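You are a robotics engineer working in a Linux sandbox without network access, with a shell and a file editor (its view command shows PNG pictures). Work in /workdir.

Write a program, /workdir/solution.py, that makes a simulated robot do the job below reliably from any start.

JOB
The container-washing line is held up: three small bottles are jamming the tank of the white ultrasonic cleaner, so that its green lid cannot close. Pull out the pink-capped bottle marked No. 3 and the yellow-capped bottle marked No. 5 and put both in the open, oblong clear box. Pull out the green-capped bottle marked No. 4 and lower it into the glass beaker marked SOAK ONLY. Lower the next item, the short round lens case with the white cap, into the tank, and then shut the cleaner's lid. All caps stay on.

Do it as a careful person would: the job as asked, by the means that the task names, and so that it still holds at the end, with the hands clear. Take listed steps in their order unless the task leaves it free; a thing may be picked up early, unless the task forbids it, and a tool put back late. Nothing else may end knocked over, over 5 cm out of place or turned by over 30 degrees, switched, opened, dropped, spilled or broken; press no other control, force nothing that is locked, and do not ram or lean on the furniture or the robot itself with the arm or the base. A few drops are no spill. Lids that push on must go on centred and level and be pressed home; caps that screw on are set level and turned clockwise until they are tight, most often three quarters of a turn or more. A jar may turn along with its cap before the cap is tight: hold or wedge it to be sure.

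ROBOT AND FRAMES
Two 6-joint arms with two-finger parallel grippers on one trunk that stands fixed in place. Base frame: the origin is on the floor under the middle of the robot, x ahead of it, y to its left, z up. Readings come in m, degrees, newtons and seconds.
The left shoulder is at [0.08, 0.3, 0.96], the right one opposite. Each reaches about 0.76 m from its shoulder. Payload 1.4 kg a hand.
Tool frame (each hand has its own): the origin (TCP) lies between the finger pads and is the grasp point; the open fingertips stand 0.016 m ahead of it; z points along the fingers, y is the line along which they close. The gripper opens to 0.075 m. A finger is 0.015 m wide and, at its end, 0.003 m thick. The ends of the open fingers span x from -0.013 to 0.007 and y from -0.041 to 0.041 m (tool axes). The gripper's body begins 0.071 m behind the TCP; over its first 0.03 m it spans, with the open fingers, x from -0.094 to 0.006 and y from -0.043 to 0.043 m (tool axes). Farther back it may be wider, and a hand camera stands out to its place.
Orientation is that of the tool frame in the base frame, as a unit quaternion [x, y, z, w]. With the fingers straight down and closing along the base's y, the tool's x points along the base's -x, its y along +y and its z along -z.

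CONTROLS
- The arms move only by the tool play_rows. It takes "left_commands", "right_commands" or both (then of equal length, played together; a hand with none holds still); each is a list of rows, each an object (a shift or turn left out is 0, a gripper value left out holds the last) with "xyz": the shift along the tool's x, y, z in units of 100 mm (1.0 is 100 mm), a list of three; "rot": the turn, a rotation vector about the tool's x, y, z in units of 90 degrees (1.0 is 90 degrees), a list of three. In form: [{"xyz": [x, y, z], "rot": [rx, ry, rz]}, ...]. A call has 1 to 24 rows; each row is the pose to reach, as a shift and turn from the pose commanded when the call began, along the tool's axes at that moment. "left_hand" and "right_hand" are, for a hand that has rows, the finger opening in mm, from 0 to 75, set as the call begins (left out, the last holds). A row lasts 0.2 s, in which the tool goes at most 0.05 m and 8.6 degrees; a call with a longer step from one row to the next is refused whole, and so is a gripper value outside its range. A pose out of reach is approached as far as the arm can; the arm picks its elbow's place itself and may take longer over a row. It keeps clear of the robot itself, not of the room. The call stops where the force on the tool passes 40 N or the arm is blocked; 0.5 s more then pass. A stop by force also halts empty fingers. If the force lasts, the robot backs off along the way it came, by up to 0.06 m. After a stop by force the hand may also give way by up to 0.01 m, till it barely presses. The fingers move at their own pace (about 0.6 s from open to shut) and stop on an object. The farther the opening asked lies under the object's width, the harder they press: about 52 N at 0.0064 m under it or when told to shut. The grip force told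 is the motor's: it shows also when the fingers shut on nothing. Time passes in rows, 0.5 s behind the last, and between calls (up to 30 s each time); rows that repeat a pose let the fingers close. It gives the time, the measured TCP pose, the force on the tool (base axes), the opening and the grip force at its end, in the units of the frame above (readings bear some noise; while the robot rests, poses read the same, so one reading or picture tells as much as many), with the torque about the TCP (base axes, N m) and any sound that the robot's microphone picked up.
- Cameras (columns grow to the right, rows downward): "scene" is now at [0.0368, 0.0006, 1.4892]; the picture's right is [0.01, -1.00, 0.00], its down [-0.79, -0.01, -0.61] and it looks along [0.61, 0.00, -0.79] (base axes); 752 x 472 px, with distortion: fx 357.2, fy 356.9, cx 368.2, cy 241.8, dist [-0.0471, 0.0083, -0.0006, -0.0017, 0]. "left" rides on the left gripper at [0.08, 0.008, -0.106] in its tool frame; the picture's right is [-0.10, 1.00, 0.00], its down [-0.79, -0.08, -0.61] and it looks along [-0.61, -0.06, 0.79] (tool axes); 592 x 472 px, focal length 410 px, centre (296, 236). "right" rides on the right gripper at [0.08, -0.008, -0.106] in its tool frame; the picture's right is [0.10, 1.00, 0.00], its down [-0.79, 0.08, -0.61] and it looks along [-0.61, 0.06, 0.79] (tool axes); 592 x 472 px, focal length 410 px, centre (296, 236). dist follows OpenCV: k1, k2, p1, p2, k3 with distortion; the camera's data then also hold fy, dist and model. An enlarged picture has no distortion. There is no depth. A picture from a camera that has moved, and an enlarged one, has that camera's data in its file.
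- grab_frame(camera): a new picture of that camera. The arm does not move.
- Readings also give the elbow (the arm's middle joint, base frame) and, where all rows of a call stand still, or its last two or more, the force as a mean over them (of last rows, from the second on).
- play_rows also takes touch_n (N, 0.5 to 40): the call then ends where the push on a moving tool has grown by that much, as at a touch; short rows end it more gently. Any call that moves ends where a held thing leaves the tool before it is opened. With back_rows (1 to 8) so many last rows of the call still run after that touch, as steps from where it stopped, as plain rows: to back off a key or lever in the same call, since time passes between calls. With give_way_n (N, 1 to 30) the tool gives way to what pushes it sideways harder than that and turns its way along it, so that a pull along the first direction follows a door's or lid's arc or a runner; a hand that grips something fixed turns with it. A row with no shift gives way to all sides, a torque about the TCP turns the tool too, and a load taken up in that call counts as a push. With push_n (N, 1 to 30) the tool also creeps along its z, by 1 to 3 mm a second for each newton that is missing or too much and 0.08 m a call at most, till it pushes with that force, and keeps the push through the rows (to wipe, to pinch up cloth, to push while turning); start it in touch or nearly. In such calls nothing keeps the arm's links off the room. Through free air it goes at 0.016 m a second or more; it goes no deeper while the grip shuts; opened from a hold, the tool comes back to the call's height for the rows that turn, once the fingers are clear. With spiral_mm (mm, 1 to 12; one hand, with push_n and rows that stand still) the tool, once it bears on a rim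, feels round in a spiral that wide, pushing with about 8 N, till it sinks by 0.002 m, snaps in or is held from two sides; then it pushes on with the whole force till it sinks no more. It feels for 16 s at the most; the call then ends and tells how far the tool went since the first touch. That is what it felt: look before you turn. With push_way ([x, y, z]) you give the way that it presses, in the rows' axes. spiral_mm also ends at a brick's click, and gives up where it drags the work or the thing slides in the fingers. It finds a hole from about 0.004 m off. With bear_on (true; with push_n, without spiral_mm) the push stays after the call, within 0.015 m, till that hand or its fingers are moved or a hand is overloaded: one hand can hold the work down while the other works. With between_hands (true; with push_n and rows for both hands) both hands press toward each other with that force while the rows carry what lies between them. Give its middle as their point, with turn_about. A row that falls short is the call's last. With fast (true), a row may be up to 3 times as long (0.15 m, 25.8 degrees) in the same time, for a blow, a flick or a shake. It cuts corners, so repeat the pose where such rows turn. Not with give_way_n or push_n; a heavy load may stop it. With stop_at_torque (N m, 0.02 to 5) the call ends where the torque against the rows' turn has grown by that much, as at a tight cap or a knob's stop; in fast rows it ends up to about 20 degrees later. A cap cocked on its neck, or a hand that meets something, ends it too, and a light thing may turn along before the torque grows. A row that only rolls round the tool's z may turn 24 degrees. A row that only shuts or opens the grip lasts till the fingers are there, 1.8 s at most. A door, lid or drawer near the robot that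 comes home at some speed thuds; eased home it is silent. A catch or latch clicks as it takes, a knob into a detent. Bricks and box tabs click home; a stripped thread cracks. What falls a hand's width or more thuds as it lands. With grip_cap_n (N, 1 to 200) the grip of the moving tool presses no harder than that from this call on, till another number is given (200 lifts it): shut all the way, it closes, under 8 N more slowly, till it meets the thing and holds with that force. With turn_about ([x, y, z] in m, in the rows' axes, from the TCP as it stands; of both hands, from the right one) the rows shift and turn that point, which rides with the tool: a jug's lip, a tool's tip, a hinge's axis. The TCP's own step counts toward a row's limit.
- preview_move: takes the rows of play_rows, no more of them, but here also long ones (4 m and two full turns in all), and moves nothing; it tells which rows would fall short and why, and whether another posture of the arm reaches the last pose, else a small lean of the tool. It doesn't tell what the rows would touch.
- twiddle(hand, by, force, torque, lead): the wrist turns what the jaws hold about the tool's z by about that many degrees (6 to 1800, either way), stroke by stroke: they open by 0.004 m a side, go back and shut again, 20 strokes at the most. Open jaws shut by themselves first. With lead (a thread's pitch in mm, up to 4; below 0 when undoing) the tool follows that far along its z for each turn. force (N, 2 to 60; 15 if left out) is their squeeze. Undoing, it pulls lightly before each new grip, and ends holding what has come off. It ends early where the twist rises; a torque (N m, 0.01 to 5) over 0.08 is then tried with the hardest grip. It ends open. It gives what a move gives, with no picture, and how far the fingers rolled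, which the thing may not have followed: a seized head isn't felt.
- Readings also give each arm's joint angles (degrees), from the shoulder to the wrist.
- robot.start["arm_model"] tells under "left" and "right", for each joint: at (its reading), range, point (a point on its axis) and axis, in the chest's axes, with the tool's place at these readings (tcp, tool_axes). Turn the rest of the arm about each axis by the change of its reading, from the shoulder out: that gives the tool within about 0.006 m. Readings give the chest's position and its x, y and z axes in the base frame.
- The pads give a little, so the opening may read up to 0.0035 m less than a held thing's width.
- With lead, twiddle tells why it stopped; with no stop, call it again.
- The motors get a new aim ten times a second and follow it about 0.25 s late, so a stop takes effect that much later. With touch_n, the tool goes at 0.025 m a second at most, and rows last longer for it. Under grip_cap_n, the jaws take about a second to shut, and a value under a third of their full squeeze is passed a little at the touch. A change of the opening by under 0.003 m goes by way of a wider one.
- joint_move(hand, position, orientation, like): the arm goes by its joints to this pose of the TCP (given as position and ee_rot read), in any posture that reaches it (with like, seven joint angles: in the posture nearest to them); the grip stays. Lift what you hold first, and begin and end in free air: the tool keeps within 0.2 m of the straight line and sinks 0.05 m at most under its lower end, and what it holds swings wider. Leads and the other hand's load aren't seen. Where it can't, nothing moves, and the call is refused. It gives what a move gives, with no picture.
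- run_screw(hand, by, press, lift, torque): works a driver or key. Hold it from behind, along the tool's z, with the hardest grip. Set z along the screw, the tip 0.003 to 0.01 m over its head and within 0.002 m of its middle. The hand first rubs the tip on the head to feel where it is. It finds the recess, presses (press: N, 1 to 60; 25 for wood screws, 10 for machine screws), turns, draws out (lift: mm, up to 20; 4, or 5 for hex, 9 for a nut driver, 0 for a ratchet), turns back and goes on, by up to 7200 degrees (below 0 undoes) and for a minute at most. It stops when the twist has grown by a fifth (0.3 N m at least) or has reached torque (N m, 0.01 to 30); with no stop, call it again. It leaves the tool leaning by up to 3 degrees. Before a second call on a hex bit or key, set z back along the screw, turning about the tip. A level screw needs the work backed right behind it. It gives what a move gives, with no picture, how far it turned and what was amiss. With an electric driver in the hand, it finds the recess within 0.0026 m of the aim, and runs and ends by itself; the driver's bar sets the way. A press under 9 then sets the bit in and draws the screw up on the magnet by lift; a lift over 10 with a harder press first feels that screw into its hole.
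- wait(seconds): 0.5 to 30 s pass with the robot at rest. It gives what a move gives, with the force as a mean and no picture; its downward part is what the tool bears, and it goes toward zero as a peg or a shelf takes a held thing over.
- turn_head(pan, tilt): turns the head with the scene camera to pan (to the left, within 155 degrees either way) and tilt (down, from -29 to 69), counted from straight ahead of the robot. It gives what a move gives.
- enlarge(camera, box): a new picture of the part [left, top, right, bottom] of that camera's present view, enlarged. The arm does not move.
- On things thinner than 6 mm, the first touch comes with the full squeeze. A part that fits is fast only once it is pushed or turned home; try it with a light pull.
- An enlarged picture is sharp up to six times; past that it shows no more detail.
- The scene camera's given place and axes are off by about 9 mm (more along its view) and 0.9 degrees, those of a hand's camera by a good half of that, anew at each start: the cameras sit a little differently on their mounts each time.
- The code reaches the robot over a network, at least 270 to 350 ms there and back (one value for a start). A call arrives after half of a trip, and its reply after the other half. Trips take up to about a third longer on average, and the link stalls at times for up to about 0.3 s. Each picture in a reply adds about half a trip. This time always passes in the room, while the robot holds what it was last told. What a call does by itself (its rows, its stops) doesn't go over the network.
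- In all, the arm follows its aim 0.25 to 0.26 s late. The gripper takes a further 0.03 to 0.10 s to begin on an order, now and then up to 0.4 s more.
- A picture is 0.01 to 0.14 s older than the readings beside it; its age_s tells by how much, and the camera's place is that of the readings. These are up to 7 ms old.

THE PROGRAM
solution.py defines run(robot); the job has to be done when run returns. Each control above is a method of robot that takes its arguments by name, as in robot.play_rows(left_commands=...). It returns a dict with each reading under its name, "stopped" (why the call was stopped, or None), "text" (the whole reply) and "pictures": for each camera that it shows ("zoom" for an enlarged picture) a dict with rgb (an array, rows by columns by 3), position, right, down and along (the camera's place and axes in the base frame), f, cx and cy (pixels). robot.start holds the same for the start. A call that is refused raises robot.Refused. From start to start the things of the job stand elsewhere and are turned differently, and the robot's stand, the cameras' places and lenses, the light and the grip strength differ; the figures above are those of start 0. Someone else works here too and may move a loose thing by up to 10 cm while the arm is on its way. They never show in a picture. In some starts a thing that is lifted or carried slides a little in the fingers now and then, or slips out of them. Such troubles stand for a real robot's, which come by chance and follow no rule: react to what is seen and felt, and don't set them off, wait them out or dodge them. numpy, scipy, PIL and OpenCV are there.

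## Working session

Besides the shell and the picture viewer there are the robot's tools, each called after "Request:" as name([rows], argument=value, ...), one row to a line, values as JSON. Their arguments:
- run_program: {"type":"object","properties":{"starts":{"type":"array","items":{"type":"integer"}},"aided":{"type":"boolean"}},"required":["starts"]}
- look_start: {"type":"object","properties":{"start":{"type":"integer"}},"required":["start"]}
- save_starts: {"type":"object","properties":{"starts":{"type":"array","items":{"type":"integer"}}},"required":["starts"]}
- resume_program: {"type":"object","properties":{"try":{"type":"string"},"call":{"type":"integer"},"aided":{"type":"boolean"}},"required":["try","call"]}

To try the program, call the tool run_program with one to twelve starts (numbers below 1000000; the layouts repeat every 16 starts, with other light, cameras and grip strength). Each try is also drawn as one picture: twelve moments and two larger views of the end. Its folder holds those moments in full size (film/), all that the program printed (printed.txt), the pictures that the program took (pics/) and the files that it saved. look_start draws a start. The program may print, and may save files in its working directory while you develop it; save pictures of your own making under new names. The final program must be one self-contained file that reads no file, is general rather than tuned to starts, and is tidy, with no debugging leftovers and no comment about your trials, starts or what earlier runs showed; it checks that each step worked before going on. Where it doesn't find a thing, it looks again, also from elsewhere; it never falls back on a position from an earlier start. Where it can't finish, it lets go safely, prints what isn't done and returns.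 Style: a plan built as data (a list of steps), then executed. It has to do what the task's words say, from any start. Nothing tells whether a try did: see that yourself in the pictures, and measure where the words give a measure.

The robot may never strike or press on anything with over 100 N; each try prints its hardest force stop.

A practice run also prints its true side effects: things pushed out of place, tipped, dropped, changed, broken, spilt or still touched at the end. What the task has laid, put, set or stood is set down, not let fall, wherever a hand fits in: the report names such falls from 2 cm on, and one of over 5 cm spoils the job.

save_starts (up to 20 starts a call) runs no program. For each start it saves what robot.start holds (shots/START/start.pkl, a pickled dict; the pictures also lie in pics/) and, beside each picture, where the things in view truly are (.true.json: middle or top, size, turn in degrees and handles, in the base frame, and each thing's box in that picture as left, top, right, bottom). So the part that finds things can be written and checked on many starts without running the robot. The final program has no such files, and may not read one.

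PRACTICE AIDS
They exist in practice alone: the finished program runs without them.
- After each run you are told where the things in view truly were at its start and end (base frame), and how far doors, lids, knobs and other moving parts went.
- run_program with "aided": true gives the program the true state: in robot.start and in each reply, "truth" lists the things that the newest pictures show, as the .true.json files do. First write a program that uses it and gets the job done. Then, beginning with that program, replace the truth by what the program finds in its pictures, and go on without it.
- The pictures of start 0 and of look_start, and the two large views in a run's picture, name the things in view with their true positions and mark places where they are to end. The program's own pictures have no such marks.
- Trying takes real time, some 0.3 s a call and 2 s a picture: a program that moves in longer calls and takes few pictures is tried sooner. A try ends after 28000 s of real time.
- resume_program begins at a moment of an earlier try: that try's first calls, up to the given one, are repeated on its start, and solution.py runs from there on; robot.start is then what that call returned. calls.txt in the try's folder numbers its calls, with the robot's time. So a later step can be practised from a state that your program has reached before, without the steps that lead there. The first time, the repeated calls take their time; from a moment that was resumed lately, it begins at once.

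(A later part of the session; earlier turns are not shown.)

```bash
        t=time.process_time(); r=f(self,*a,**k); after(self,r,time.process_time()-t,*a,**k); return r
    setattr(cls,name,g)
_wrap(Scene,'find',lambda s,r,t,th:_say('find',th.name,r,_q(),th.position,_true(th,(th.position,th.axes) if r else None),'lid %.1f'%np.degrees(th.lid) if th is s.cleaner else '','%.1fs'%t))
_wrap(Scene,'calibrate',lambda s,r,t:_say('calibrate',r,_q(),s.cleaner.position,_true(s.cleaner,(s.cleaner.position,s.cleaner.axes) if r else None),'yaw %.1f'%np.degrees(s.cleaner.yaw)))
_wrap(Arm,'calibrate',lambda s,r,t,p:_say('mount',s.side,r,_q(),s.mount[0]))
_wrap(Arm,'correct',lambda s,r,t,c:_say('  correct',s.side,_q(),np.round(c[:3]*1000,1),np.round(np.degrees(c[3:6]),1),'off',np.round(s.offset*1000),np.round(np.degrees(rotation_vector(s.twist)),1)))
_wrap(Arm,'go',lambda s,r,t,p,R,*a,**k:_say('  go',s.side,np.round(p,3),'yaw %.0f pitch %.0f'%(np.degrees(np.arctan2(-R[0,1],R[1,1])),np.degrees(np.arccos(-R[2,2]))),'err',np.round((s.pose()[0]-p)*1000,1),'w',s.width,'call',_ST['n']))
_wrap(Worker,'check_hold',lambda s,r,t,arm:_say('  hold',_q(),'grip',np.round(1000*(arm.hold[0]+arm.hold[1][:,2]*arm.load.grip_height),1),'axis',np.round(np.degrees([np.arctan2(-arm.hold[1][0,2],-arm.hold[1][2,2]),np.arcsin(arm.hold[1][1,2])]),1),_true(arm.load,arm.load_pose())) if arm.load else None)
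_let=Worker.let_go
def _let2(self,arm):
    if _ST['last']:
        arm.view(); _say('  release',_true(arm.load,arm.load_pose()),[(t['name'],t.get('foot_top_z')) for t in _ST['truth'] if t['name'] in('travel bottle','lens case') and np.linalg.norm(t['centre'][:2]-arm.load_pose()[0][:2])<0.035])
    _let(self,arm)
Worker.let_go=_let2
_cheap=cheapest
def cheapest(options):
    import types
    t=time.process_time(); gen=isinstance(options,types.GeneratorType) and options.__name__; r=_cheap(options)
    import inspect
    if gen and inspect.stack()[1].function in('pick','put'): _say('  choose',gen,r and round(float(r.cost),2),'%.1fs'%(time.process_time()-t))
    return r
_run=run
def run(robot):
    try: _run(robot)
    except Exception: _say(traceback.format_exc()); raise
    finally:
        for v in _VIEWS: _flush(v)
        open('trace.txt','w').write('\n'.join(_TR)+'\n'); pickle.dump(_LOG,open('views.pkl','wb'))
E
cat > dev/build.sh <<'E'
#!/bin/sh
cd /workdir; cat src/p[0-9]*.py > solution.py
[ "$1" = final ] || cat dev/debug.py >> solution.py
python3 -c "import solution"; wc -l solution.py
E
chmod +x dev/build.sh; dev/build.sh
```

```text
1253 solution.py
```

Request:
run_program(starts=[104], aided=true)

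```text
start 104: the program ran to its end; ended at 303 s after 143 calls; force stops 0; side effects: none; picture: runs/008_start104/film.png
truly, at the start (base frame, m): travel bottle middle [0.65, -0.012, 0.902], turned -90.0 degrees; travel box middle [0.548, 0.231, 0.83], turned -94.0 degrees; travel bottle middle [0.65, -0.06, 0.902], turned -90.0 degrees; travel bottle middle [0.65, -0.108, 0.902], turned -90.0 degrees; soaking beaker middle [0.629, -0.258, 0.847], turned 101.0 degrees; lens case middle [0.49, -0.14, 0.818], turned -90.0 degrees; ultrasonic cleaner middle [0.652, -0.06, 0.859], turned -90.0 degrees; ultrasonic cleaner lid middle [0.717, -0.06, 0.99], turned to 88.0 degrees (shut 0.0, open 105.0); dial middle [0.52, -0.43, 0.848], turned to 0.0 degrees (shut 0.0, open 355.0); kitchen timer middle [0.52, -0.43, 0.817], turned -90.0 degrees; lens case cap middle [0.49, -0.14, 0.833], turned -90.0 degrees; sponge middle [0.52, 0.44, 0.816]; ultrasonic cleaner start key middle [0.582, -0.104, 0.853], slid to -0.0 (shut 0.0, open 0.002); travel bottle cap middle [0.65, -0.108, 0.935], turned -90.0 degrees; ultrasonic cleaner time key middle [0.582, -0.016, 0.853], slid to -0.0 (shut 0.0, open 0.002); spray bottle trigger middle [0.713, 0.32, 1.025], turned to -0.0 degrees (shut 0.0, open 20.0)
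truly, at the end (base frame, m): travel bottle middle [0.532, 0.201, 0.844], turned -41.0 degrees; travel box middle [0.548, 0.231, 0.83], turned -94.0 degrees; travel bottle middle [0.551, 0.274, 0.844], turned -94.0 degrees; soaking beaker middle [0.652, -0.252, 0.847], turned 99.0 degrees; ultrasonic cleaner middle [0.651, -0.06, 0.859], turned -89.0 degrees; ultrasonic cleaner lid middle [0.649, -0.06, 0.924], turned to -0.0 degrees (shut 0.0, open 105.0); dial middle [0.52, -0.43, 0.848], turned to 0.0 degrees (shut 0.0, open 355.0); sponge middle [0.52, 0.44, 0.816]; kitchen timer middle [0.52, -0.43, 0.817], turned -90.0 degrees; travel bottle cap middle [0.551, 0.274, 0.877], turned -94.0 degrees; travel bottle cap middle [0.532, 0.201, 0.877], turned -41.0 degrees; travel bottle cap middle [0.649, -0.256, 0.877], turned 161.0 degrees; kitchen scale middle [0.465, 0.745, 0.759], turned -90.0 degrees; spray bottle trigger middle [0.713, 0.32, 1.025], turned to -0.0 degrees (shut 0.0, open 20.0)
truly, parts that move: ultrasonic cleaner lid turns from 0 (shut) to 105 (open) degrees: 88 at the start, -0 to 88 on the way, -0 at the end; dial turns from 0 (shut) to 355 (open) degrees: 0 at the start, 0 to 0 on the way, 0 at the end; ultrasonic cleaner start key slides from 0 (shut) to 2 (open) mm: -0 at the start, -0 to -0 on the way, -0 at the end; ultrasonic cleaner time key slides from 0 (shut) to 2 (open) mm: -0 at the start, -0 to -0 on the way, -0 at the end; spray bottle trigger turns from 0 (shut) to 20 (open) degrees: -0 at the start, -0 to -0 on the way, -0 at the end; top sideboard drawer slides from 0 (shut) to 308 (open) mm: 0 at the start, 0 to 0 on the way, 0 at the end
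solution.py:1221: RuntimeWarning: invalid value encountered in arccos
  return 'err %s tilt %s/%.0f'%(np.round((mid-t['centre'])*1000).tolist(),t.get('tilt'),np.degrees(np.arccos(p[1][2,2])))
The job is done.
```

```bash
cd /workdir; ls; wc -l src/* dev/debug.py; cat runs/008_start104/trace.txt | cut -c1-200
```

```text
dev
pics
runs
shots
solution.py
src
start0
   88 src/p1_geometry.py
  198 src/p2_vision.py
  132 src/p3_things.py
  236 src/p4_arm.py
  163 src/p5_scene.py
  345 src/p6_job.py
   91 dev/debug.py
 1253 total
   0.0 mount left True v0 q0.63 [ 0.0837  0.0111 -0.1108]
   2.2   go left [0.394 0.3   0.991] yaw -0 pitch 1 err [0.  0.3 1.7] w 0.0751 call 1
   6.7   go left [0.27 0.42 1.  ] yaw 25 pitch 25 err [-0.9  1.5  0.9] w 0.0751 call 2
   6.7 mount right True v1 q0.65 [ 0.0838 -0.0079 -0.1082]
   9.0   go right [ 0.399 -0.3    0.985] yaw 0 pitch 1 err [1.1 0.2 0.2] w 0.0748 call 3
  13.5   go right [ 0.27 -0.42  1.  ] yaw -25 pitch 25 err [-1.5  0.6  0.8] w 0.0748 call 4
  14.9 calibrate True v3 q0.80 [ 0.6442 -0.0638  0.8   ] err [-8.0, -4.0, 0.0] tilt 0/0 yaw -0.3
  14.9 find clear box True v5 q0.89 [0.5426 0.227  0.8   ] err [-5.0, -4.0, 1.0] tilt 0/0  1.6s
  14.9 find beaker True v6 q0.79 [ 0.6228 -0.2599  0.8   ] err [-6.0, -2.0, 1.0] tilt 0/0  0.1s
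  14.9 find pink-capped bottle True v7 q0.88 [ 0.645  -0.0159  0.862 ] err [-5.0, -4.0, 0.0] tilt 0/0  0.1s
  14.9 find yellow-capped bottle True v8 q0.92 [ 0.6449 -0.0639  0.862 ] err [-5.0, -4.0, 0.0] tilt 0/0  0.1s
  14.9 find green-capped bottle True v9 q0.89 [ 0.6446 -0.1119  0.862 ] err [-5.0, -4.0, 0.0] tilt 0/0  0.1s
  14.9 find lens case True v10 q0.69 [ 0.4843 -0.1435  0.8   ] err [-6.0, -4.0, 0.0] tilt 0/0  0.1s
  14.9 find clear box True v11 q0.85 [0.5426 0.2269 0.8   ] err [-5.0, -4.0, 1.0] tilt 0/0  0.0s
  14.9 find pink-capped bottle True v12 q0.90 [ 0.645  -0.0159  0.862 ] err [-5.0, -4.0, 0.0] tilt 0/0  0.1s
  14.9   choose grasps 0.48 0.2s
  33.6   go left [0.601 0.061 0.987] yaw -60 pitch 62 err [ 0.1 -1.3 -1.3] w 0.0751 call 18
  33.6   correct left v13 q0.72 [-7.8 -5.6  6.4] [ 0.8 -5.2  0.2] off [-8. -6.  6.] [-2.5 -1.8  4.2]
  38.8   go left [0.628 0.015 0.959] yaw -60 pitch 62 err [-0.6  0.3  1.5] w 0.0438 call 21
  38.8   correct left v14 q0.90 [-0.3 -2.2  0.2] [0. 0. 0.] off [-8. -8.  7.] [-2.5 -1.8  4.2]
  42.3   go left [ 0.645 -0.016  0.941] yaw -60 pitch 62 err [ 0.2 -0.2 -1.3] w 0.0438 call 23
  44.5   hold v15 q0.20 grip [-1.1  0.2 -1.1] axis [64.7  1.8] err [-5.0, -4.0, 0.0] tilt 1/nan
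  48.2   go left [ 0.645 -0.016  1.011] yaw -61 pitch 65 err [ 0.7  1.1 -1.2] w 0.0251 call 26
  48.2   choose settings 0.04 0.2s
  55.9   go left [0.541 0.195 0.956] yaw -12 pitch 65 err [-1.5  1.  -5.5] w 0.0251 call 28
  55.9 find clear box True v16 q0.66 [0.5425 0.227  0.8   ] err [-6.0, -4.0, 1.0] tilt 0/0  0.1s
  55.9   hold v17 q0.78 grip [-5.7 -0.5  5.8] axis [62.9  1.1] err [6.0, -6.0, -4.0] tilt 1/1
  55.9   choose settings 0.04 0.2s
  58.9   go left [0.532 0.197 0.949] yaw -12 pitch 63 err [-2.2  0.  -1. ] w 0.0251 call 31
  64.9   go left [0.532 0.197 0.892] yaw -12 pitch 63 err [-0.  -0.9  1.8] w 0.0251 call 34
  67.2   go left [0.532 0.197 0.879] yaw -12 pitch 63 err [-0.4  0.3 -2.4] w 0.0251 call 35
  67.2   release err [6.0, -7.0, -5.0] tilt 2/1 [('travel bottle', [0.805, 0.886])]
  72.0   go left [0.532 0.198 0.917] yaw -12 pitch 62 err [ 2.1 -0.5  6.6] w 0.0341 call 38
  79.6   go left [0.27 0.42 1.  ] yaw 25 pitch 25 err [ 0.9  0.  -0.1] w 0.0341 call 40
  79.6 find pink-capped bottle True v19 q0.94 [0.5282 0.1972 0.804 ] err [-4.0, -4.0, 0.0] tilt 0/0  0.1s
  79.6 find clear box True v20 q0.81 [0.5426 0.2269 0.8   ] err [-5.0, -4.0, 1.0] tilt 0/0  0.1s
  79.6 find yellow-capped bottle True v21 q0.91 [ 0.6448 -0.0639  0.862 ] err [-5.0, -4.0, 0.0] tilt 0/0  0.1s
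  79.6   choose grasps 0.66 0.2s
  89.8   go left [ 0.555 -0.045  0.981] yaw -12 pitch 66 err [-0.7 -0.9  0.7] w 0.0341 call 45
  89.8   correct left v22 q0.68 [-5.6  0.7  9.3] [-3.3  1.1 -0.4] off [-14.  -7.  16.] [-0.7 -1.4  1.3]
  95.2   go left [ 0.609 -0.056  0.957] yaw -12 pitch 66 err [ 1.8 -1.7  2.9] w 0.044 call 48
  95.2   correct left v23 q0.96 [-6.6 -2.4 -4.4] [ 0.  0. -0.] off [-20.  -9.  11.] [-0.7 -1.4  1.3]
 101.5   go left [ 0.645 -0.064  0.941] yaw -12 pitch 66 err [-0.3  0.   0.5] w 0.044 call 52
 103.7   hold v24 q0.18 grip [ 0.1 -0.  -0.1] axis [66.   0.2] err [-6.0, -4.0, -0.0] tilt 0/nan
 107.4   go left [ 0.645 -0.064  1.013] yaw -12 pitch 66 err [ 0.5  0.5 -7.1] w 0.0247 call 55
 107.4   choose settings 0.05 0.2s
 114.9   go left [0.545 0.259 0.958] yaw -15 pitch 66 err [-1.3 -0.  -3.4] w 0.0247 call 57
 114.9 find clear box True v25 q0.60 [0.5427 0.2269 0.8   ] err [-5.0, -4.0, 1.0] tilt 0/0  0.1s
 114.9   hold v26 q0.82 grip [-1.3 -0.4 -2.6] axis [61.3  0.9] err [-8.0, -11.0, 0.0] tilt 2/4
 114.9   choose settings 0.06 0.2s
 118.7   go left [0.547 0.259 0.949] yaw -15 pitch 61 err [-0.2 -0.5 -1. ] w 0.0247 call 60
 124.9   go left [0.547 0.259 0.892] yaw -15 pitch 61 err [-1.4 -1.   0.5] w 0.0247 call 63
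 127.2   go left [0.547 0.259 0.879] yaw -15 pitch 61 err [-0.4 -0.1  1.4] w 0.0247 call 64
 127.2   release err [-9.0, -13.0, -1.0] tilt 5/1 [('travel bottle', [0.803, 0.886])]
 132.3   go left [0.546 0.259 0.92 ] yaw -15 pitch 62 err [ 1.6 -0.5  5. ] w 0.0347 call 67
 140.1   go left [0.27 0.42 1.  ] yaw 25 pitch 25 err [-0.7  0.1  4.9] w 0.0347 call 69
 140.1 find yellow-capped bottle True v28 q0.97 [0.5473 0.2708 0.804 ] err [-4.0, -3.0, 0.0] tilt 0/0  0.1s
 140.1 find beaker True v29 q0.72 [ 0.6228 -0.2598  0.8   ] err [-6.0, -2.0, 1.0] tilt 0/0  0.1s
 140.1 find green-capped bottle True v30 q0.88 [ 0.6444 -0.1119  0.862 ] err [-6.0, -4.0, 0.0] tilt 0/0  0.1s
 140.1   choose grasps 1.24 0.4s
 151.1   go right [ 0.595 -0.17   1.005] yaw 50 pitch 50 err [ 1.3  0.2 -1.4] w 0.0748 call 74
 151.1   correct right v31 q0.73 [-6.4 -7.1 -7.6] [-1.1  2.9 -0.9] off [-6. -7. -8.] [-0.3  2.7  1.7]
 159.5   go right [ 0.625 -0.135  0.966] yaw 50 pitch 50 err [2.1 0.9 2.1] w 0.0442 call 79
 159.5   correct right v32 q0.93 [ 1.   0.1 -3. ] [-0.  0.  0.] off [ -5.  -7. -11.] [-0.3  2.7  1.7]
 166.8   go right [ 0.644 -0.112  0.941] yaw 50 pitch 50 err [ 0.1 -1.3 -1.8] w 0.0442 call 84
 169.1   hold v33 q0.37 grip [-3.2  0.1  1.3] axis [47.7 -0.2] err [-3.0, -2.0, -0.0] tilt 0/2
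 172.7   go right [ 0.644 -0.114  1.012] yaw 50 pitch 50 err [ 1.4 -1.5 -3.2] w 0.0252 call 87
 172.7   choose settings 1.24 0.2s
 178.6   go right [ 0.62 -0.26  0.99] yaw 4 pitch 48 err [-1.1 -0.9 -2.5] w 0.0252 call 88
 178.6 find beaker True v34 q0.58 [ 0.6227 -0.2597  0.8   ] err [-6.0, -2.0, 1.0] tilt 0/0  0.1s
 178.6   hold v35 q0.79 grip [-3.   0.6  1.2] axis [47.9 -0.4] err [-1.0, -6.0, -1.0] tilt 3/0
 178.6   correct right v35 q0.79 [-16.1  -0.8   7. ] [0. 0. 0.] off [-22.  -8.  -4.] [-0.3  2.7  1.7]
 178.6   choose settings 1.29 0.2s
 181.9   go right [ 0.62  -0.261  0.984] yaw 4 pitch 48 err [ 0.3 -0.3 -0.9] w 0.0252 call 91
 186.6   go right [ 0.62  -0.261  0.893] yaw 4 pitch 48 err [-1.9  0.9 -1.1] w 0.0252 call 92
 188.6   go right [ 0.62  -0.261  0.88 ] yaw 4 pitch 48 err [ 2.  -1.2  6.1] w 0.0252 call 93
 188.6 TRUE MOVE soaking beaker [0.629, -0.258, 0.847] -> [0.633, -0.255, 0.848] 101.0 100.0 0
 188.6   release err [-17.0, -8.0, 4.0] tilt 3/1 [('travel bottle', [0.804, 0.885])]
 193.8   go right [ 0.629 -0.26   0.934] yaw 4 pitch 51 err [ 0.3 -0.1  0.7] w 0.0342 call 96
 200.9   go right [ 0.27 -0.42  1.  ] yaw -25 pitch 25 err [-2.3  0.7 -0. ] w 0.0342 call 98
 200.9 TRUE MOVE soaking beaker [0.633, -0.255, 0.848] -> [0.652, -0.252, 0.847] 100.0 99.0 0
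 200.9 find green-capped bottle True v37 q0.77 [ 0.6434 -0.2597  0.804 ] err [-6.0, -4.0, 0.0] tilt 0/0  0.1s
 200.9 find cleaner True v38 q0.79 [ 0.6442 -0.0639  0.8   ] err [-8.0, -4.0, 0.0] tilt 0/0 lid 88.2 0.2s
 200.9 find lens case True v39 q0.68 [ 0.4843 -0.1434  0.8   ] err [-6.0, -3.0, 0.0] tilt 0/0  0.1s
 200.9   choose grasps 0.67 0.3s
 213.4   go right [ 0.427 -0.165  0.885] yaw 20 pitch 50 err [-2.6  0.1 -5.1] w 0.0604 call 104
 213.4   correct right v40 q0.68 [16.1 -3.  -4.5] [-0.  0. -0.] off [ -5. -11.  -8.] [-0.3  2.7  1.7]
 215.7   go right [ 0.456 -0.154  0.86 ] yaw 20 pitch 50 err [ 1.1  1.9 -0.2] w 0.0604 call 106
 215.7   correct right v41 q0.62 [-1.   0.7 -0. ] [-0.  0.  0.] off [ -7. -10.  -8.] [-0.3  2.7  1.7]
 219.1   go right [ 0.484 -0.143  0.834] yaw 20 pitch 50 err [ 1.1 -0.1  0.4] w 0.0604 call 108
 221.3 TRUE MOVE lens case [0.49, -0.14, 0.818] -> [0.489, -0.137, 0.818] -90.0 -89.0 0
 221.3   hold v42 q0.72 grip [3.1 0.2 0.9] axis [54.5 -1.6] err [-4.0, -6.0, -1.0] tilt 0/4
 224.0   go right [ 0.488 -0.143  0.872] yaw 20 pitch 51 err [ 0.3 -1.2  2.4] w 0.0355 call 111
 224.0   choose settings 0.8 0.1s
 228.4   go right [ 0.645 -0.048  0.973] yaw 3 pitch 55 err [ 0.1 -0.  -0. ] w 0.0355 call 112
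 228.4 find cleaner True v43 q0.80 [ 0.6441 -0.0637  0.8   ] err [-8.0, -4.0, 0.0] tilt 0/0 lid 88.0 0.1s
 228.4   hold v44 q0.89 grip [ 5.   0.2 -3.3] axis [51.6 -1.9] err [-6.0, -5.0, 2.0] tilt 5/3
 228.4   correct right v44 q0.89,0.67 [ 0.   1.4 -2. ] [-3.1 -0.7  0.1] off [ -6.  -9. -10.] [ 1.4  2.2 -0.9]
 228.4   choose settings 0.57 0.1s
 235.7   go right [ 0.65  -0.088  0.966] yaw -0 pitch 52 err [-0.3  0.8 -2.5] w 0.0355 call 117
 239.0   go right [ 0.65  -0.088  0.91 ] yaw -0 pitch 52 err [-0.3  1.2 -1.1] w 0.0355 call 118
 241.0   go right [ 0.65  -0.088  0.897] yaw -0 pitch 52 err [ 0.5 -0.5 -0.1] w 0.0355 call 119
 241.0   release err [-6.0, -7.0, -1.0] tilt 1/0 [('lens case', [0.862, 0.898])]
 246.1   go right [ 0.65  -0.088  0.936] yaw -0 pitch 52 err [-0.1 -1.2  0.7] w 0.0456 call 122
 254.4   go right [ 0.27 -0.42  1.  ] yaw -25 pitch 25 err [-1.8 -0.8  0.1] w 0.0456 call 124
 254.4 find lens case True v46 q0.77 [ 0.6448 -0.0843  0.862 ] err [-5.0, -4.0, 0.0] tilt 0/0  0.1s
 254.4 find cleaner True v47 q0.77 [ 0.6442 -0.0639  0.8   ] err [-8.0, -4.0, 0.0] tilt 0/nan lid 88.2 0.1s
 266.6   go right [ 0.559 -0.063  1.069] yaw -0 pitch 88 err [ 0.4  1.4 -0.9] w 0.0666 call 129
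 266.6   correct right v48 q0.77 [ 6.2  4.1 -2.3] [-0.6  0.   0.2] off [ -0.  -5. -12.] [ 1.2  2.2 -1.5]
 269.9   go right [ 0.639 -0.064  1.066] yaw -0 pitch 88 err [ 0.7 -0.3  0.1] w 0.0666 call 131
 269.9   correct right v49 q0.81 [-1.   2.3 -1. ] [0.1 0.3 0.3] off [ -1.  -2. -13.] [ 0.9  2.6 -1.4]
 272.9   go right [ 0.674 -0.064  1.065] yaw -0 pitch 88 err [0.4 0.3 0.9] w 0.0666 call 133
 272.9   correct right v50 q0.81 [-0.1  0.1 -0.2] [0.1 0.2 0. ] off [ -1.  -2. -14.] [ 0.9  2.8 -1.3]
 275.5   go right [ 0.699 -0.064  1.064] yaw -0 pitch 88 err [ 0.5 -1.   1.8] w 0.0666 call 135
 289.7   go right [ 0.562 -0.063  0.926] yaw -0 pitch 68 err [1.8 1.8 3. ] w 0.0435 call 138
 291.9 SOUND heard: thud
 294.6   go right [ 0.528 -0.062  0.936] yaw 0 pitch 68 err [-3.4 -0.1 -4.1] w 0.0654 call 140
 302.3   go right [ 0.27 -0.42  1.  ] yaw -25 pitch 25 err [ 1.1 -0.7 -1.6] w 0.0654 call 142
 302.3 find cleaner True v51 q0.75 [ 0.643  -0.0636  0.8   ] err [-8.0, -4.0, 0.0] tilt 0/0 lid -0.0 0.1s
 302.3 PRINT The job is done.
```

```bash
cd /workdir; cat src/p1_geometry.py src/p2_vision.py
```

```text
import itertools
from collections import namedtuple

import cv2
import numpy as np
from scipy.spatial.transform import Rotation

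UP = np.array([0.0, 0.0, 1.0])


class Trouble(Exception):
    """A step did not work out; the text says what was seen or felt."""


# ---------------------------------------------------------------- geometry

def rotation(vector):
    return Rotation.from_rotvec(vector).as_matrix()


def rotation_vector(matrix):
    return Rotation.from_matrix(matrix).as_rotvec()


def length(vectors):
    return np.linalg.norm(vectors, axis=-1)


def unit(vectors):
    return vectors / length(vectors)[..., None]


def heading(yaw):
    return np.array([np.cos(yaw), np.sin(yaw), 0.0])


def aim(yaw, pitch):
    """Tool axes that close level; pitch 0 has the fingers down, a right angle has them level."""
    along = np.sin(pitch) * heading(yaw) - np.cos(pitch) * UP
    closing = heading(yaw + np.pi / 2)
    return np.column_stack([np.cross(closing, along), closing, along])


def turn_onto(start, goal):
    """The shortest turn that takes one direction to another."""
    axis = np.cross(start, goal)
    return rotation(axis * np.arctan2(length(axis), start @ goal) / max(length(axis), 1e-9))


def placed(points, position, yaw=0.0):
    return points @ rotation(yaw * UP).T + position


def oval(half_x, half_y, height, power=2.0, count=48):
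    """A level ring of points: an ellipse, or a squarer outline with a higher power."""
    angles = np.linspace(0, 2 * np.pi, count, endpoint=False)
    x, y = np.cos(angles), np.sin(angles)
    reach = (np.abs(x) ** power + np.abs(y) ** power) ** (-1 / power)
    return np.column_stack([half_x * reach * x, half_y * reach * y, np.full(count, height)])


def rounded(half_x, half_y, corner, height):
    """A level ring of points round a rectangle with rounded corners."""
    angles = np.linspace(0, 2 * np.pi, 40, endpoint=False) + np.pi / 40
    x, y = np.cos(angles), np.sin(angles)
    return np.column_stack([np.sign(x) * (half_x - corner) + corner * x,
                            np.sign(y) * (half_y - corner) + corner * y, np.full(40, height)])


def lathe(*profile):
    """The points of a round body, given as pairs of radius and height."""
    return np.vstack([oval(radius, radius, height, count=32) for radius, height in profile])


def block(xs, ys, zs):
    return np.array(list(itertools.product(xs, ys, zs)))


def between(start, goal, share):
    """The pose that lies a share of the way from one pose to another."""
    return (start[0] + share * (goal[0] - start[0]),
            start[1] @ rotation(share * rotation_vector(start[1].T @ goal[1])))


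def distance(start, goal):
    """How far apart two poses are, with a turn counted as a shift at arm's length."""
    return max(length(goal[0] - start[0]), 0.45 * length(rotation_vector(start[1].T @ goal[1])))


# ---------------------------------------------------------------- vision

# Colours as log(red / green) and log(blue / green), counted from the picture's white.
COLOURS = {"pink": (0.53, 0.24), "yellow": (0.2, -1.33), "green": (-0.64, -0.5),
           "teal": (-0.27, 0.0), "red": (1.1, -0.12)}
FAINT = 0.015  # the relative step in brightness that counts as half an edge

Fit = namedtuple("Fit", "values quality")
Outline = namedtuple("Outline", "mix normals kinds")


def best(fits):
    return max(fits, key=lambda fit: fit.quality, default=Fit(None, 0.0))


class View:
    """A picture and the camera that took it, with the search for modelled outlines in it.

    A shape is a function from a few values to a list of convex parts, front to back. Each part
    is its points and the kind of its edge: a colour, "dark" (darker than what is round it),
    "line" (a thin dark line), "plain" (any contrast) or None (it only hides what is behind).
    """

    def __init__(self, picture, position, axes, screens=()):
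        self.position, self.axes = position, axes
        self.focal = picture["f"]
        self.centre = np.array([picture["cx"], picture["cy"]]) - 0.5
        self.rgb = cv2.GaussianBlur(picture["rgb"].astype(np.float32), (0, 0), 0.8) + 4
        self.grey = self.rgb.mean(axis=2)
        self.size = np.array(self.grey.shape[::-1])
        chroma = np.log(self.rgb[..., ::2] / self.rgb[..., 1:2])
        self.chroma = chroma - np.median(chroma[self.grey >= np.percentile(self.grey, 75)], axis=0)
        self.masks = {}
        self.hidden = np.zeros(self.grey.shape, np.uint8)
        for points in screens:
            self.cover(self.hidden, points)

    def project(self, points):
        local = (points - self.position) @ self.axes
        return self.centre + self.focal * local[..., :2] / np.maximum(local[..., 2:], 0.01)

    def ray(self, pixel):
        return self.axes @ np.append((pixel - self.centre) / self.focal, 1.0)

    def on_level(self, pixel, height):
        ray = self.ray(pixel)
        return self.position + ray * (height - self.position[2]) / ray[2]

    @staticmethod
    def sample(image, pixels):
        return cv2.remap(image, pixels.astype(np.float32), None, cv2.INTER_LINEAR,
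                         borderMode=cv2.BORDER_REPLICATE)

    def cover(self, image, points):
        corners = cv2.convexHull(np.clip(self.project(points), -4000, 4000).astype(np.int32))
        cv2.fillConvexPoly(image, corners, 1)
        cv2.polylines(image, [corners], True, 1, 5)

    def mask(self, colour):
        if colour not in self.masks:
            a, b = np.array(COLOURS[colour]) / np.dot(COLOURS[colour], COLOURS[colour])
            along, across = self.chroma @ [a, b], self.chroma @ [-b, a]
            width = 0.6 if colour == "teal" else 0.3
            self.masks[colour] = ((along > 0.55) & (np.abs(across) < width * along)
                                  & (self.grey > 12)).astype(np.float32)
        return self.masks[colour]

    def blobs(self, colour, least):
        """The middle and area of each patch of a colour with at least so many pixels."""
        mask = cv2.morphologyEx(self.mask(colour).astype(np.uint8), cv2.MORPH_OPEN, np.ones((3, 3)))
        _, _, stats, middles = cv2.connectedComponentsWithStats(mask)
        return [(middle, area) for middle, area in zip(middles[1:], stats[1:, 4]) if area >= least]

    def outline(self, parts):
        """Samples the visible outline of the parts, each sample as a mix of two of their points."""
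        total = sum(len(points) for points, _ in parts)
        hidden = self.hidden.copy()
        mixes, normals, kinds, first = [np.zeros((0, total))], [np.zeros((0, 2))], [], 0
        for points, kind in parts:
            pixels = self.project(points)
            hull = cv2.convexHull(pixels.astype(np.float32), returnPoints=False).ravel()
            if kind:
                sides = pixels[np.roll(hull, -1)] - pixels[hull]
                ends = np.cumsum(length(sides))
                stations = np.linspace(0, ends[-1], int(min(ends[-1] / 2.5, 200)), endpoint=False)
                side = np.searchsorted(ends, stations, side="right")
                rest = (ends[side] - stations) / length(sides[side])
                mix = np.zeros((len(side), total))
                mix[np.arange(len(side)), first + hull[side]] = rest
                mix[np.arange(len(side)), first + np.roll(hull, -1)[side]] = 1 - rest
                at = np.round(mix[:, first:first + len(points)] @ pixels).astype(int)
                seen = np.all((at > 3) & (at < self.size - 4), axis=1)
                seen[seen] = hidden[at[seen, 1], at[seen, 0]] == 0
                mixes.append(mix[seen])
                normals.append(unit(sides[side][seen]) @ [[0, -1], [1, 0]])
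                kinds += [kind] * int(seen.sum())
            self.cover(hidden, points)
            first += len(points)
        return Outline(np.vstack(mixes), np.vstack(normals), np.array(kinds))

    def edge_strength(self, kind, across):
        """How much an edge of a kind shows at each pixel of lines that cross it outward."""
        def shifted(profile, by):
            return np.roll(profile, -by, axis=1)

        rgb = self.sample(self.rgb, across)
        rgb = rgb / rgb.mean(axis=(1, 2), keepdims=True)
        step = shifted(rgb, 1) - shifted(rgb, -1)
        if kind == "dark":
            return step.mean(axis=2)
        if kind == "plain":
            return np.abs(step.mean(axis=2))
        if kind == "line":
            grey = rgb.mean(axis=2)
            return np.minimum(shifted(grey, 4), shifted(grey, -4)) - grey - 0.08
        mask = self.sample(self.mask(kind), across)
        return length(step) * (shifted(mask, -3) - shifted(mask, 3))

    def edges(self, pixels, outline, reach):
        """For each outline sample, how far out the nearest fitting edge lies and how clear it is."""
        offsets = np.arange(-reach - 5, reach + 6)
        across = pixels[:, None] + offsets[:, None] * outline.normals[:, None]
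        strength = np.zeros(across.shape[:2])
        for kind in set(outline.kinds):
            strength[outline.kinds == kind] = self.edge_strength(kind, across[outline.kinds == kind])
        strength = np.maximum(strength, 0)
        before, here, after = strength[:, 4:-6], strength[:, 5:-5], strength[:, 6:-4]
        offsets, across = offsets[5:-5], across[:, 5:-5]
        tangents = (outline.normals @ [[0, 1], [-1, 0]])[:, None]
        askew = np.log(self.sample(self.grey, across + tangents) / self.sample(self.grey, across - tangents))
        clear = here ** 2 / (here ** 2 + FAINT ** 2 + 6 * askew ** 2) * ((here >= before) & (here >= after))
        merit = clear * here ** 0.25 * np.exp(-0.5 * (offsets / reach) ** 2)
        peak = np.arange(len(pixels)), merit.argmax(axis=1)
        fine = 0.5 * (after - before)[peak] / np.maximum((2 * here - before - after)[peak], 1e-6)
        return offsets[peak[1]] + np.clip(fine, -0.5, 0.5), clear[peak]

    def fit(self, shape, guess, spread, reaches=(8, 5, 3, 2)):
        """Adjusts a shape's values, known to within spread, till its outline lies on edges."""
        def pixels_at(values):
            return outline.mix @ self.project(np.vstack([points for points, _ in shape(values)]))

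        guess, spread = np.array(guess, float), np.array(spread, float)
        values, quality = guess, 0.0
        for reach in reaches:
            outline = self.outline(shape(values))
            if len(outline.kinds) < 12:
                return Fit(guess, 0.0)
            pixels = pixels_at(values)
            shift, clear = self.edges(pixels, outline, reach)
            slopes = np.column_stack([((pixels_at(values + 0.01 * change) - pixels) * outline.normals).sum(axis=1)
                                      for change in np.diag(spread)]) / 0.01
            step = np.zeros(len(values))
            for tolerance in np.geomspace(reach, max(0.7, reach / 5), 6):
                weighted = slopes.T * 0.3 * clear / (1 + ((shift - slopes @ step) / tolerance) ** 2) ** 2
                step = np.linalg.solve(weighted @ slopes + np.eye(len(values)),
                                       weighted @ shift + (guess - values) / spread)
            values = values + step * spread
            quality = float(np.mean(clear * (np.abs(shift - slopes @ step) < 1.3)))
        return Fit(values, quality)

    def register(self, shape, guess, spread, pivot, sway, reaches):
        """Like fit, but the camera may be off as well: by a shift and a turn about a pivot.

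        The first six values of the result are that shift and turn; sway is how large they may be.
        """
        def swayed(values):
            turn = rotation(values[3:6])
            return [((points - pivot - values[:3]) @ turn + pivot, kind) for points, kind in shape(values[6:])]

        return self.fit(swayed, guess, np.append(sway, spread), reaches)

    def matches(self, ring, yaws, middle, half, count=6):
        """The likeliest places (x, y, yaw) of a level ring of points, within half of a middle."""
        cell, radius = 0.001, length(ring[:, :2]).max()
        xs, ys = (np.arange(m - h - radius, m + h + radius, cell) for m, h in zip(middle, half))
        grid = np.dstack([*np.meshgrid(xs, ys), np.full((len(ys), len(xs)), ring[0, 2])])
        flat = np.log(self.sample(self.grey, self.project(grid)))
        dx, dy = cv2.Sobel(flat, -1, 1, 0) / 4, cv2.Sobel(flat, -1, 0, 1) / 4
        power = dx * dx + dy * dy + FAINT ** 2
        fields = [cv2.GaussianBlur(field / power, (0, 0), 1.0) for field in (dx * dx - dy * dy, 2 * dx * dy)]
        margin, scores = int(radius / cell) + 1, []
        for yaw in yaws:
            corners = placed(ring, 0, yaw)[:, :2] / cell + margin
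            stencil = np.zeros((2, 2 * margin + 1, 2 * margin + 1), np.float32)
            for start, end in zip(corners, np.roll(corners, -1, axis=0)):
                double = 2 * np.arctan2(*(end - start)[::-1])
                for layer, value in zip(stencil, (-np.cos(double), -np.sin(double))):
                    cv2.line(layer, np.round(start).astype(int), np.round(end).astype(int), float(value))
            scores.append(sum(cv2.filter2D(field, -1, layer) for field, layer in zip(fields, stencil)))
        scores = np.array(scores)[:, margin:-margin, margin:-margin]
        top, places = scores.max(axis=0), []
        for _ in range(count):
            row, column = np.unravel_index(top.argmax(), top.shape)
            places.append((xs[column + margin], ys[row + margin], yaws[scores[:, row, column].argmax()]))
            cv2.circle(top, (int(column), int(row)), 5, -1e9, -1)
        return places
```

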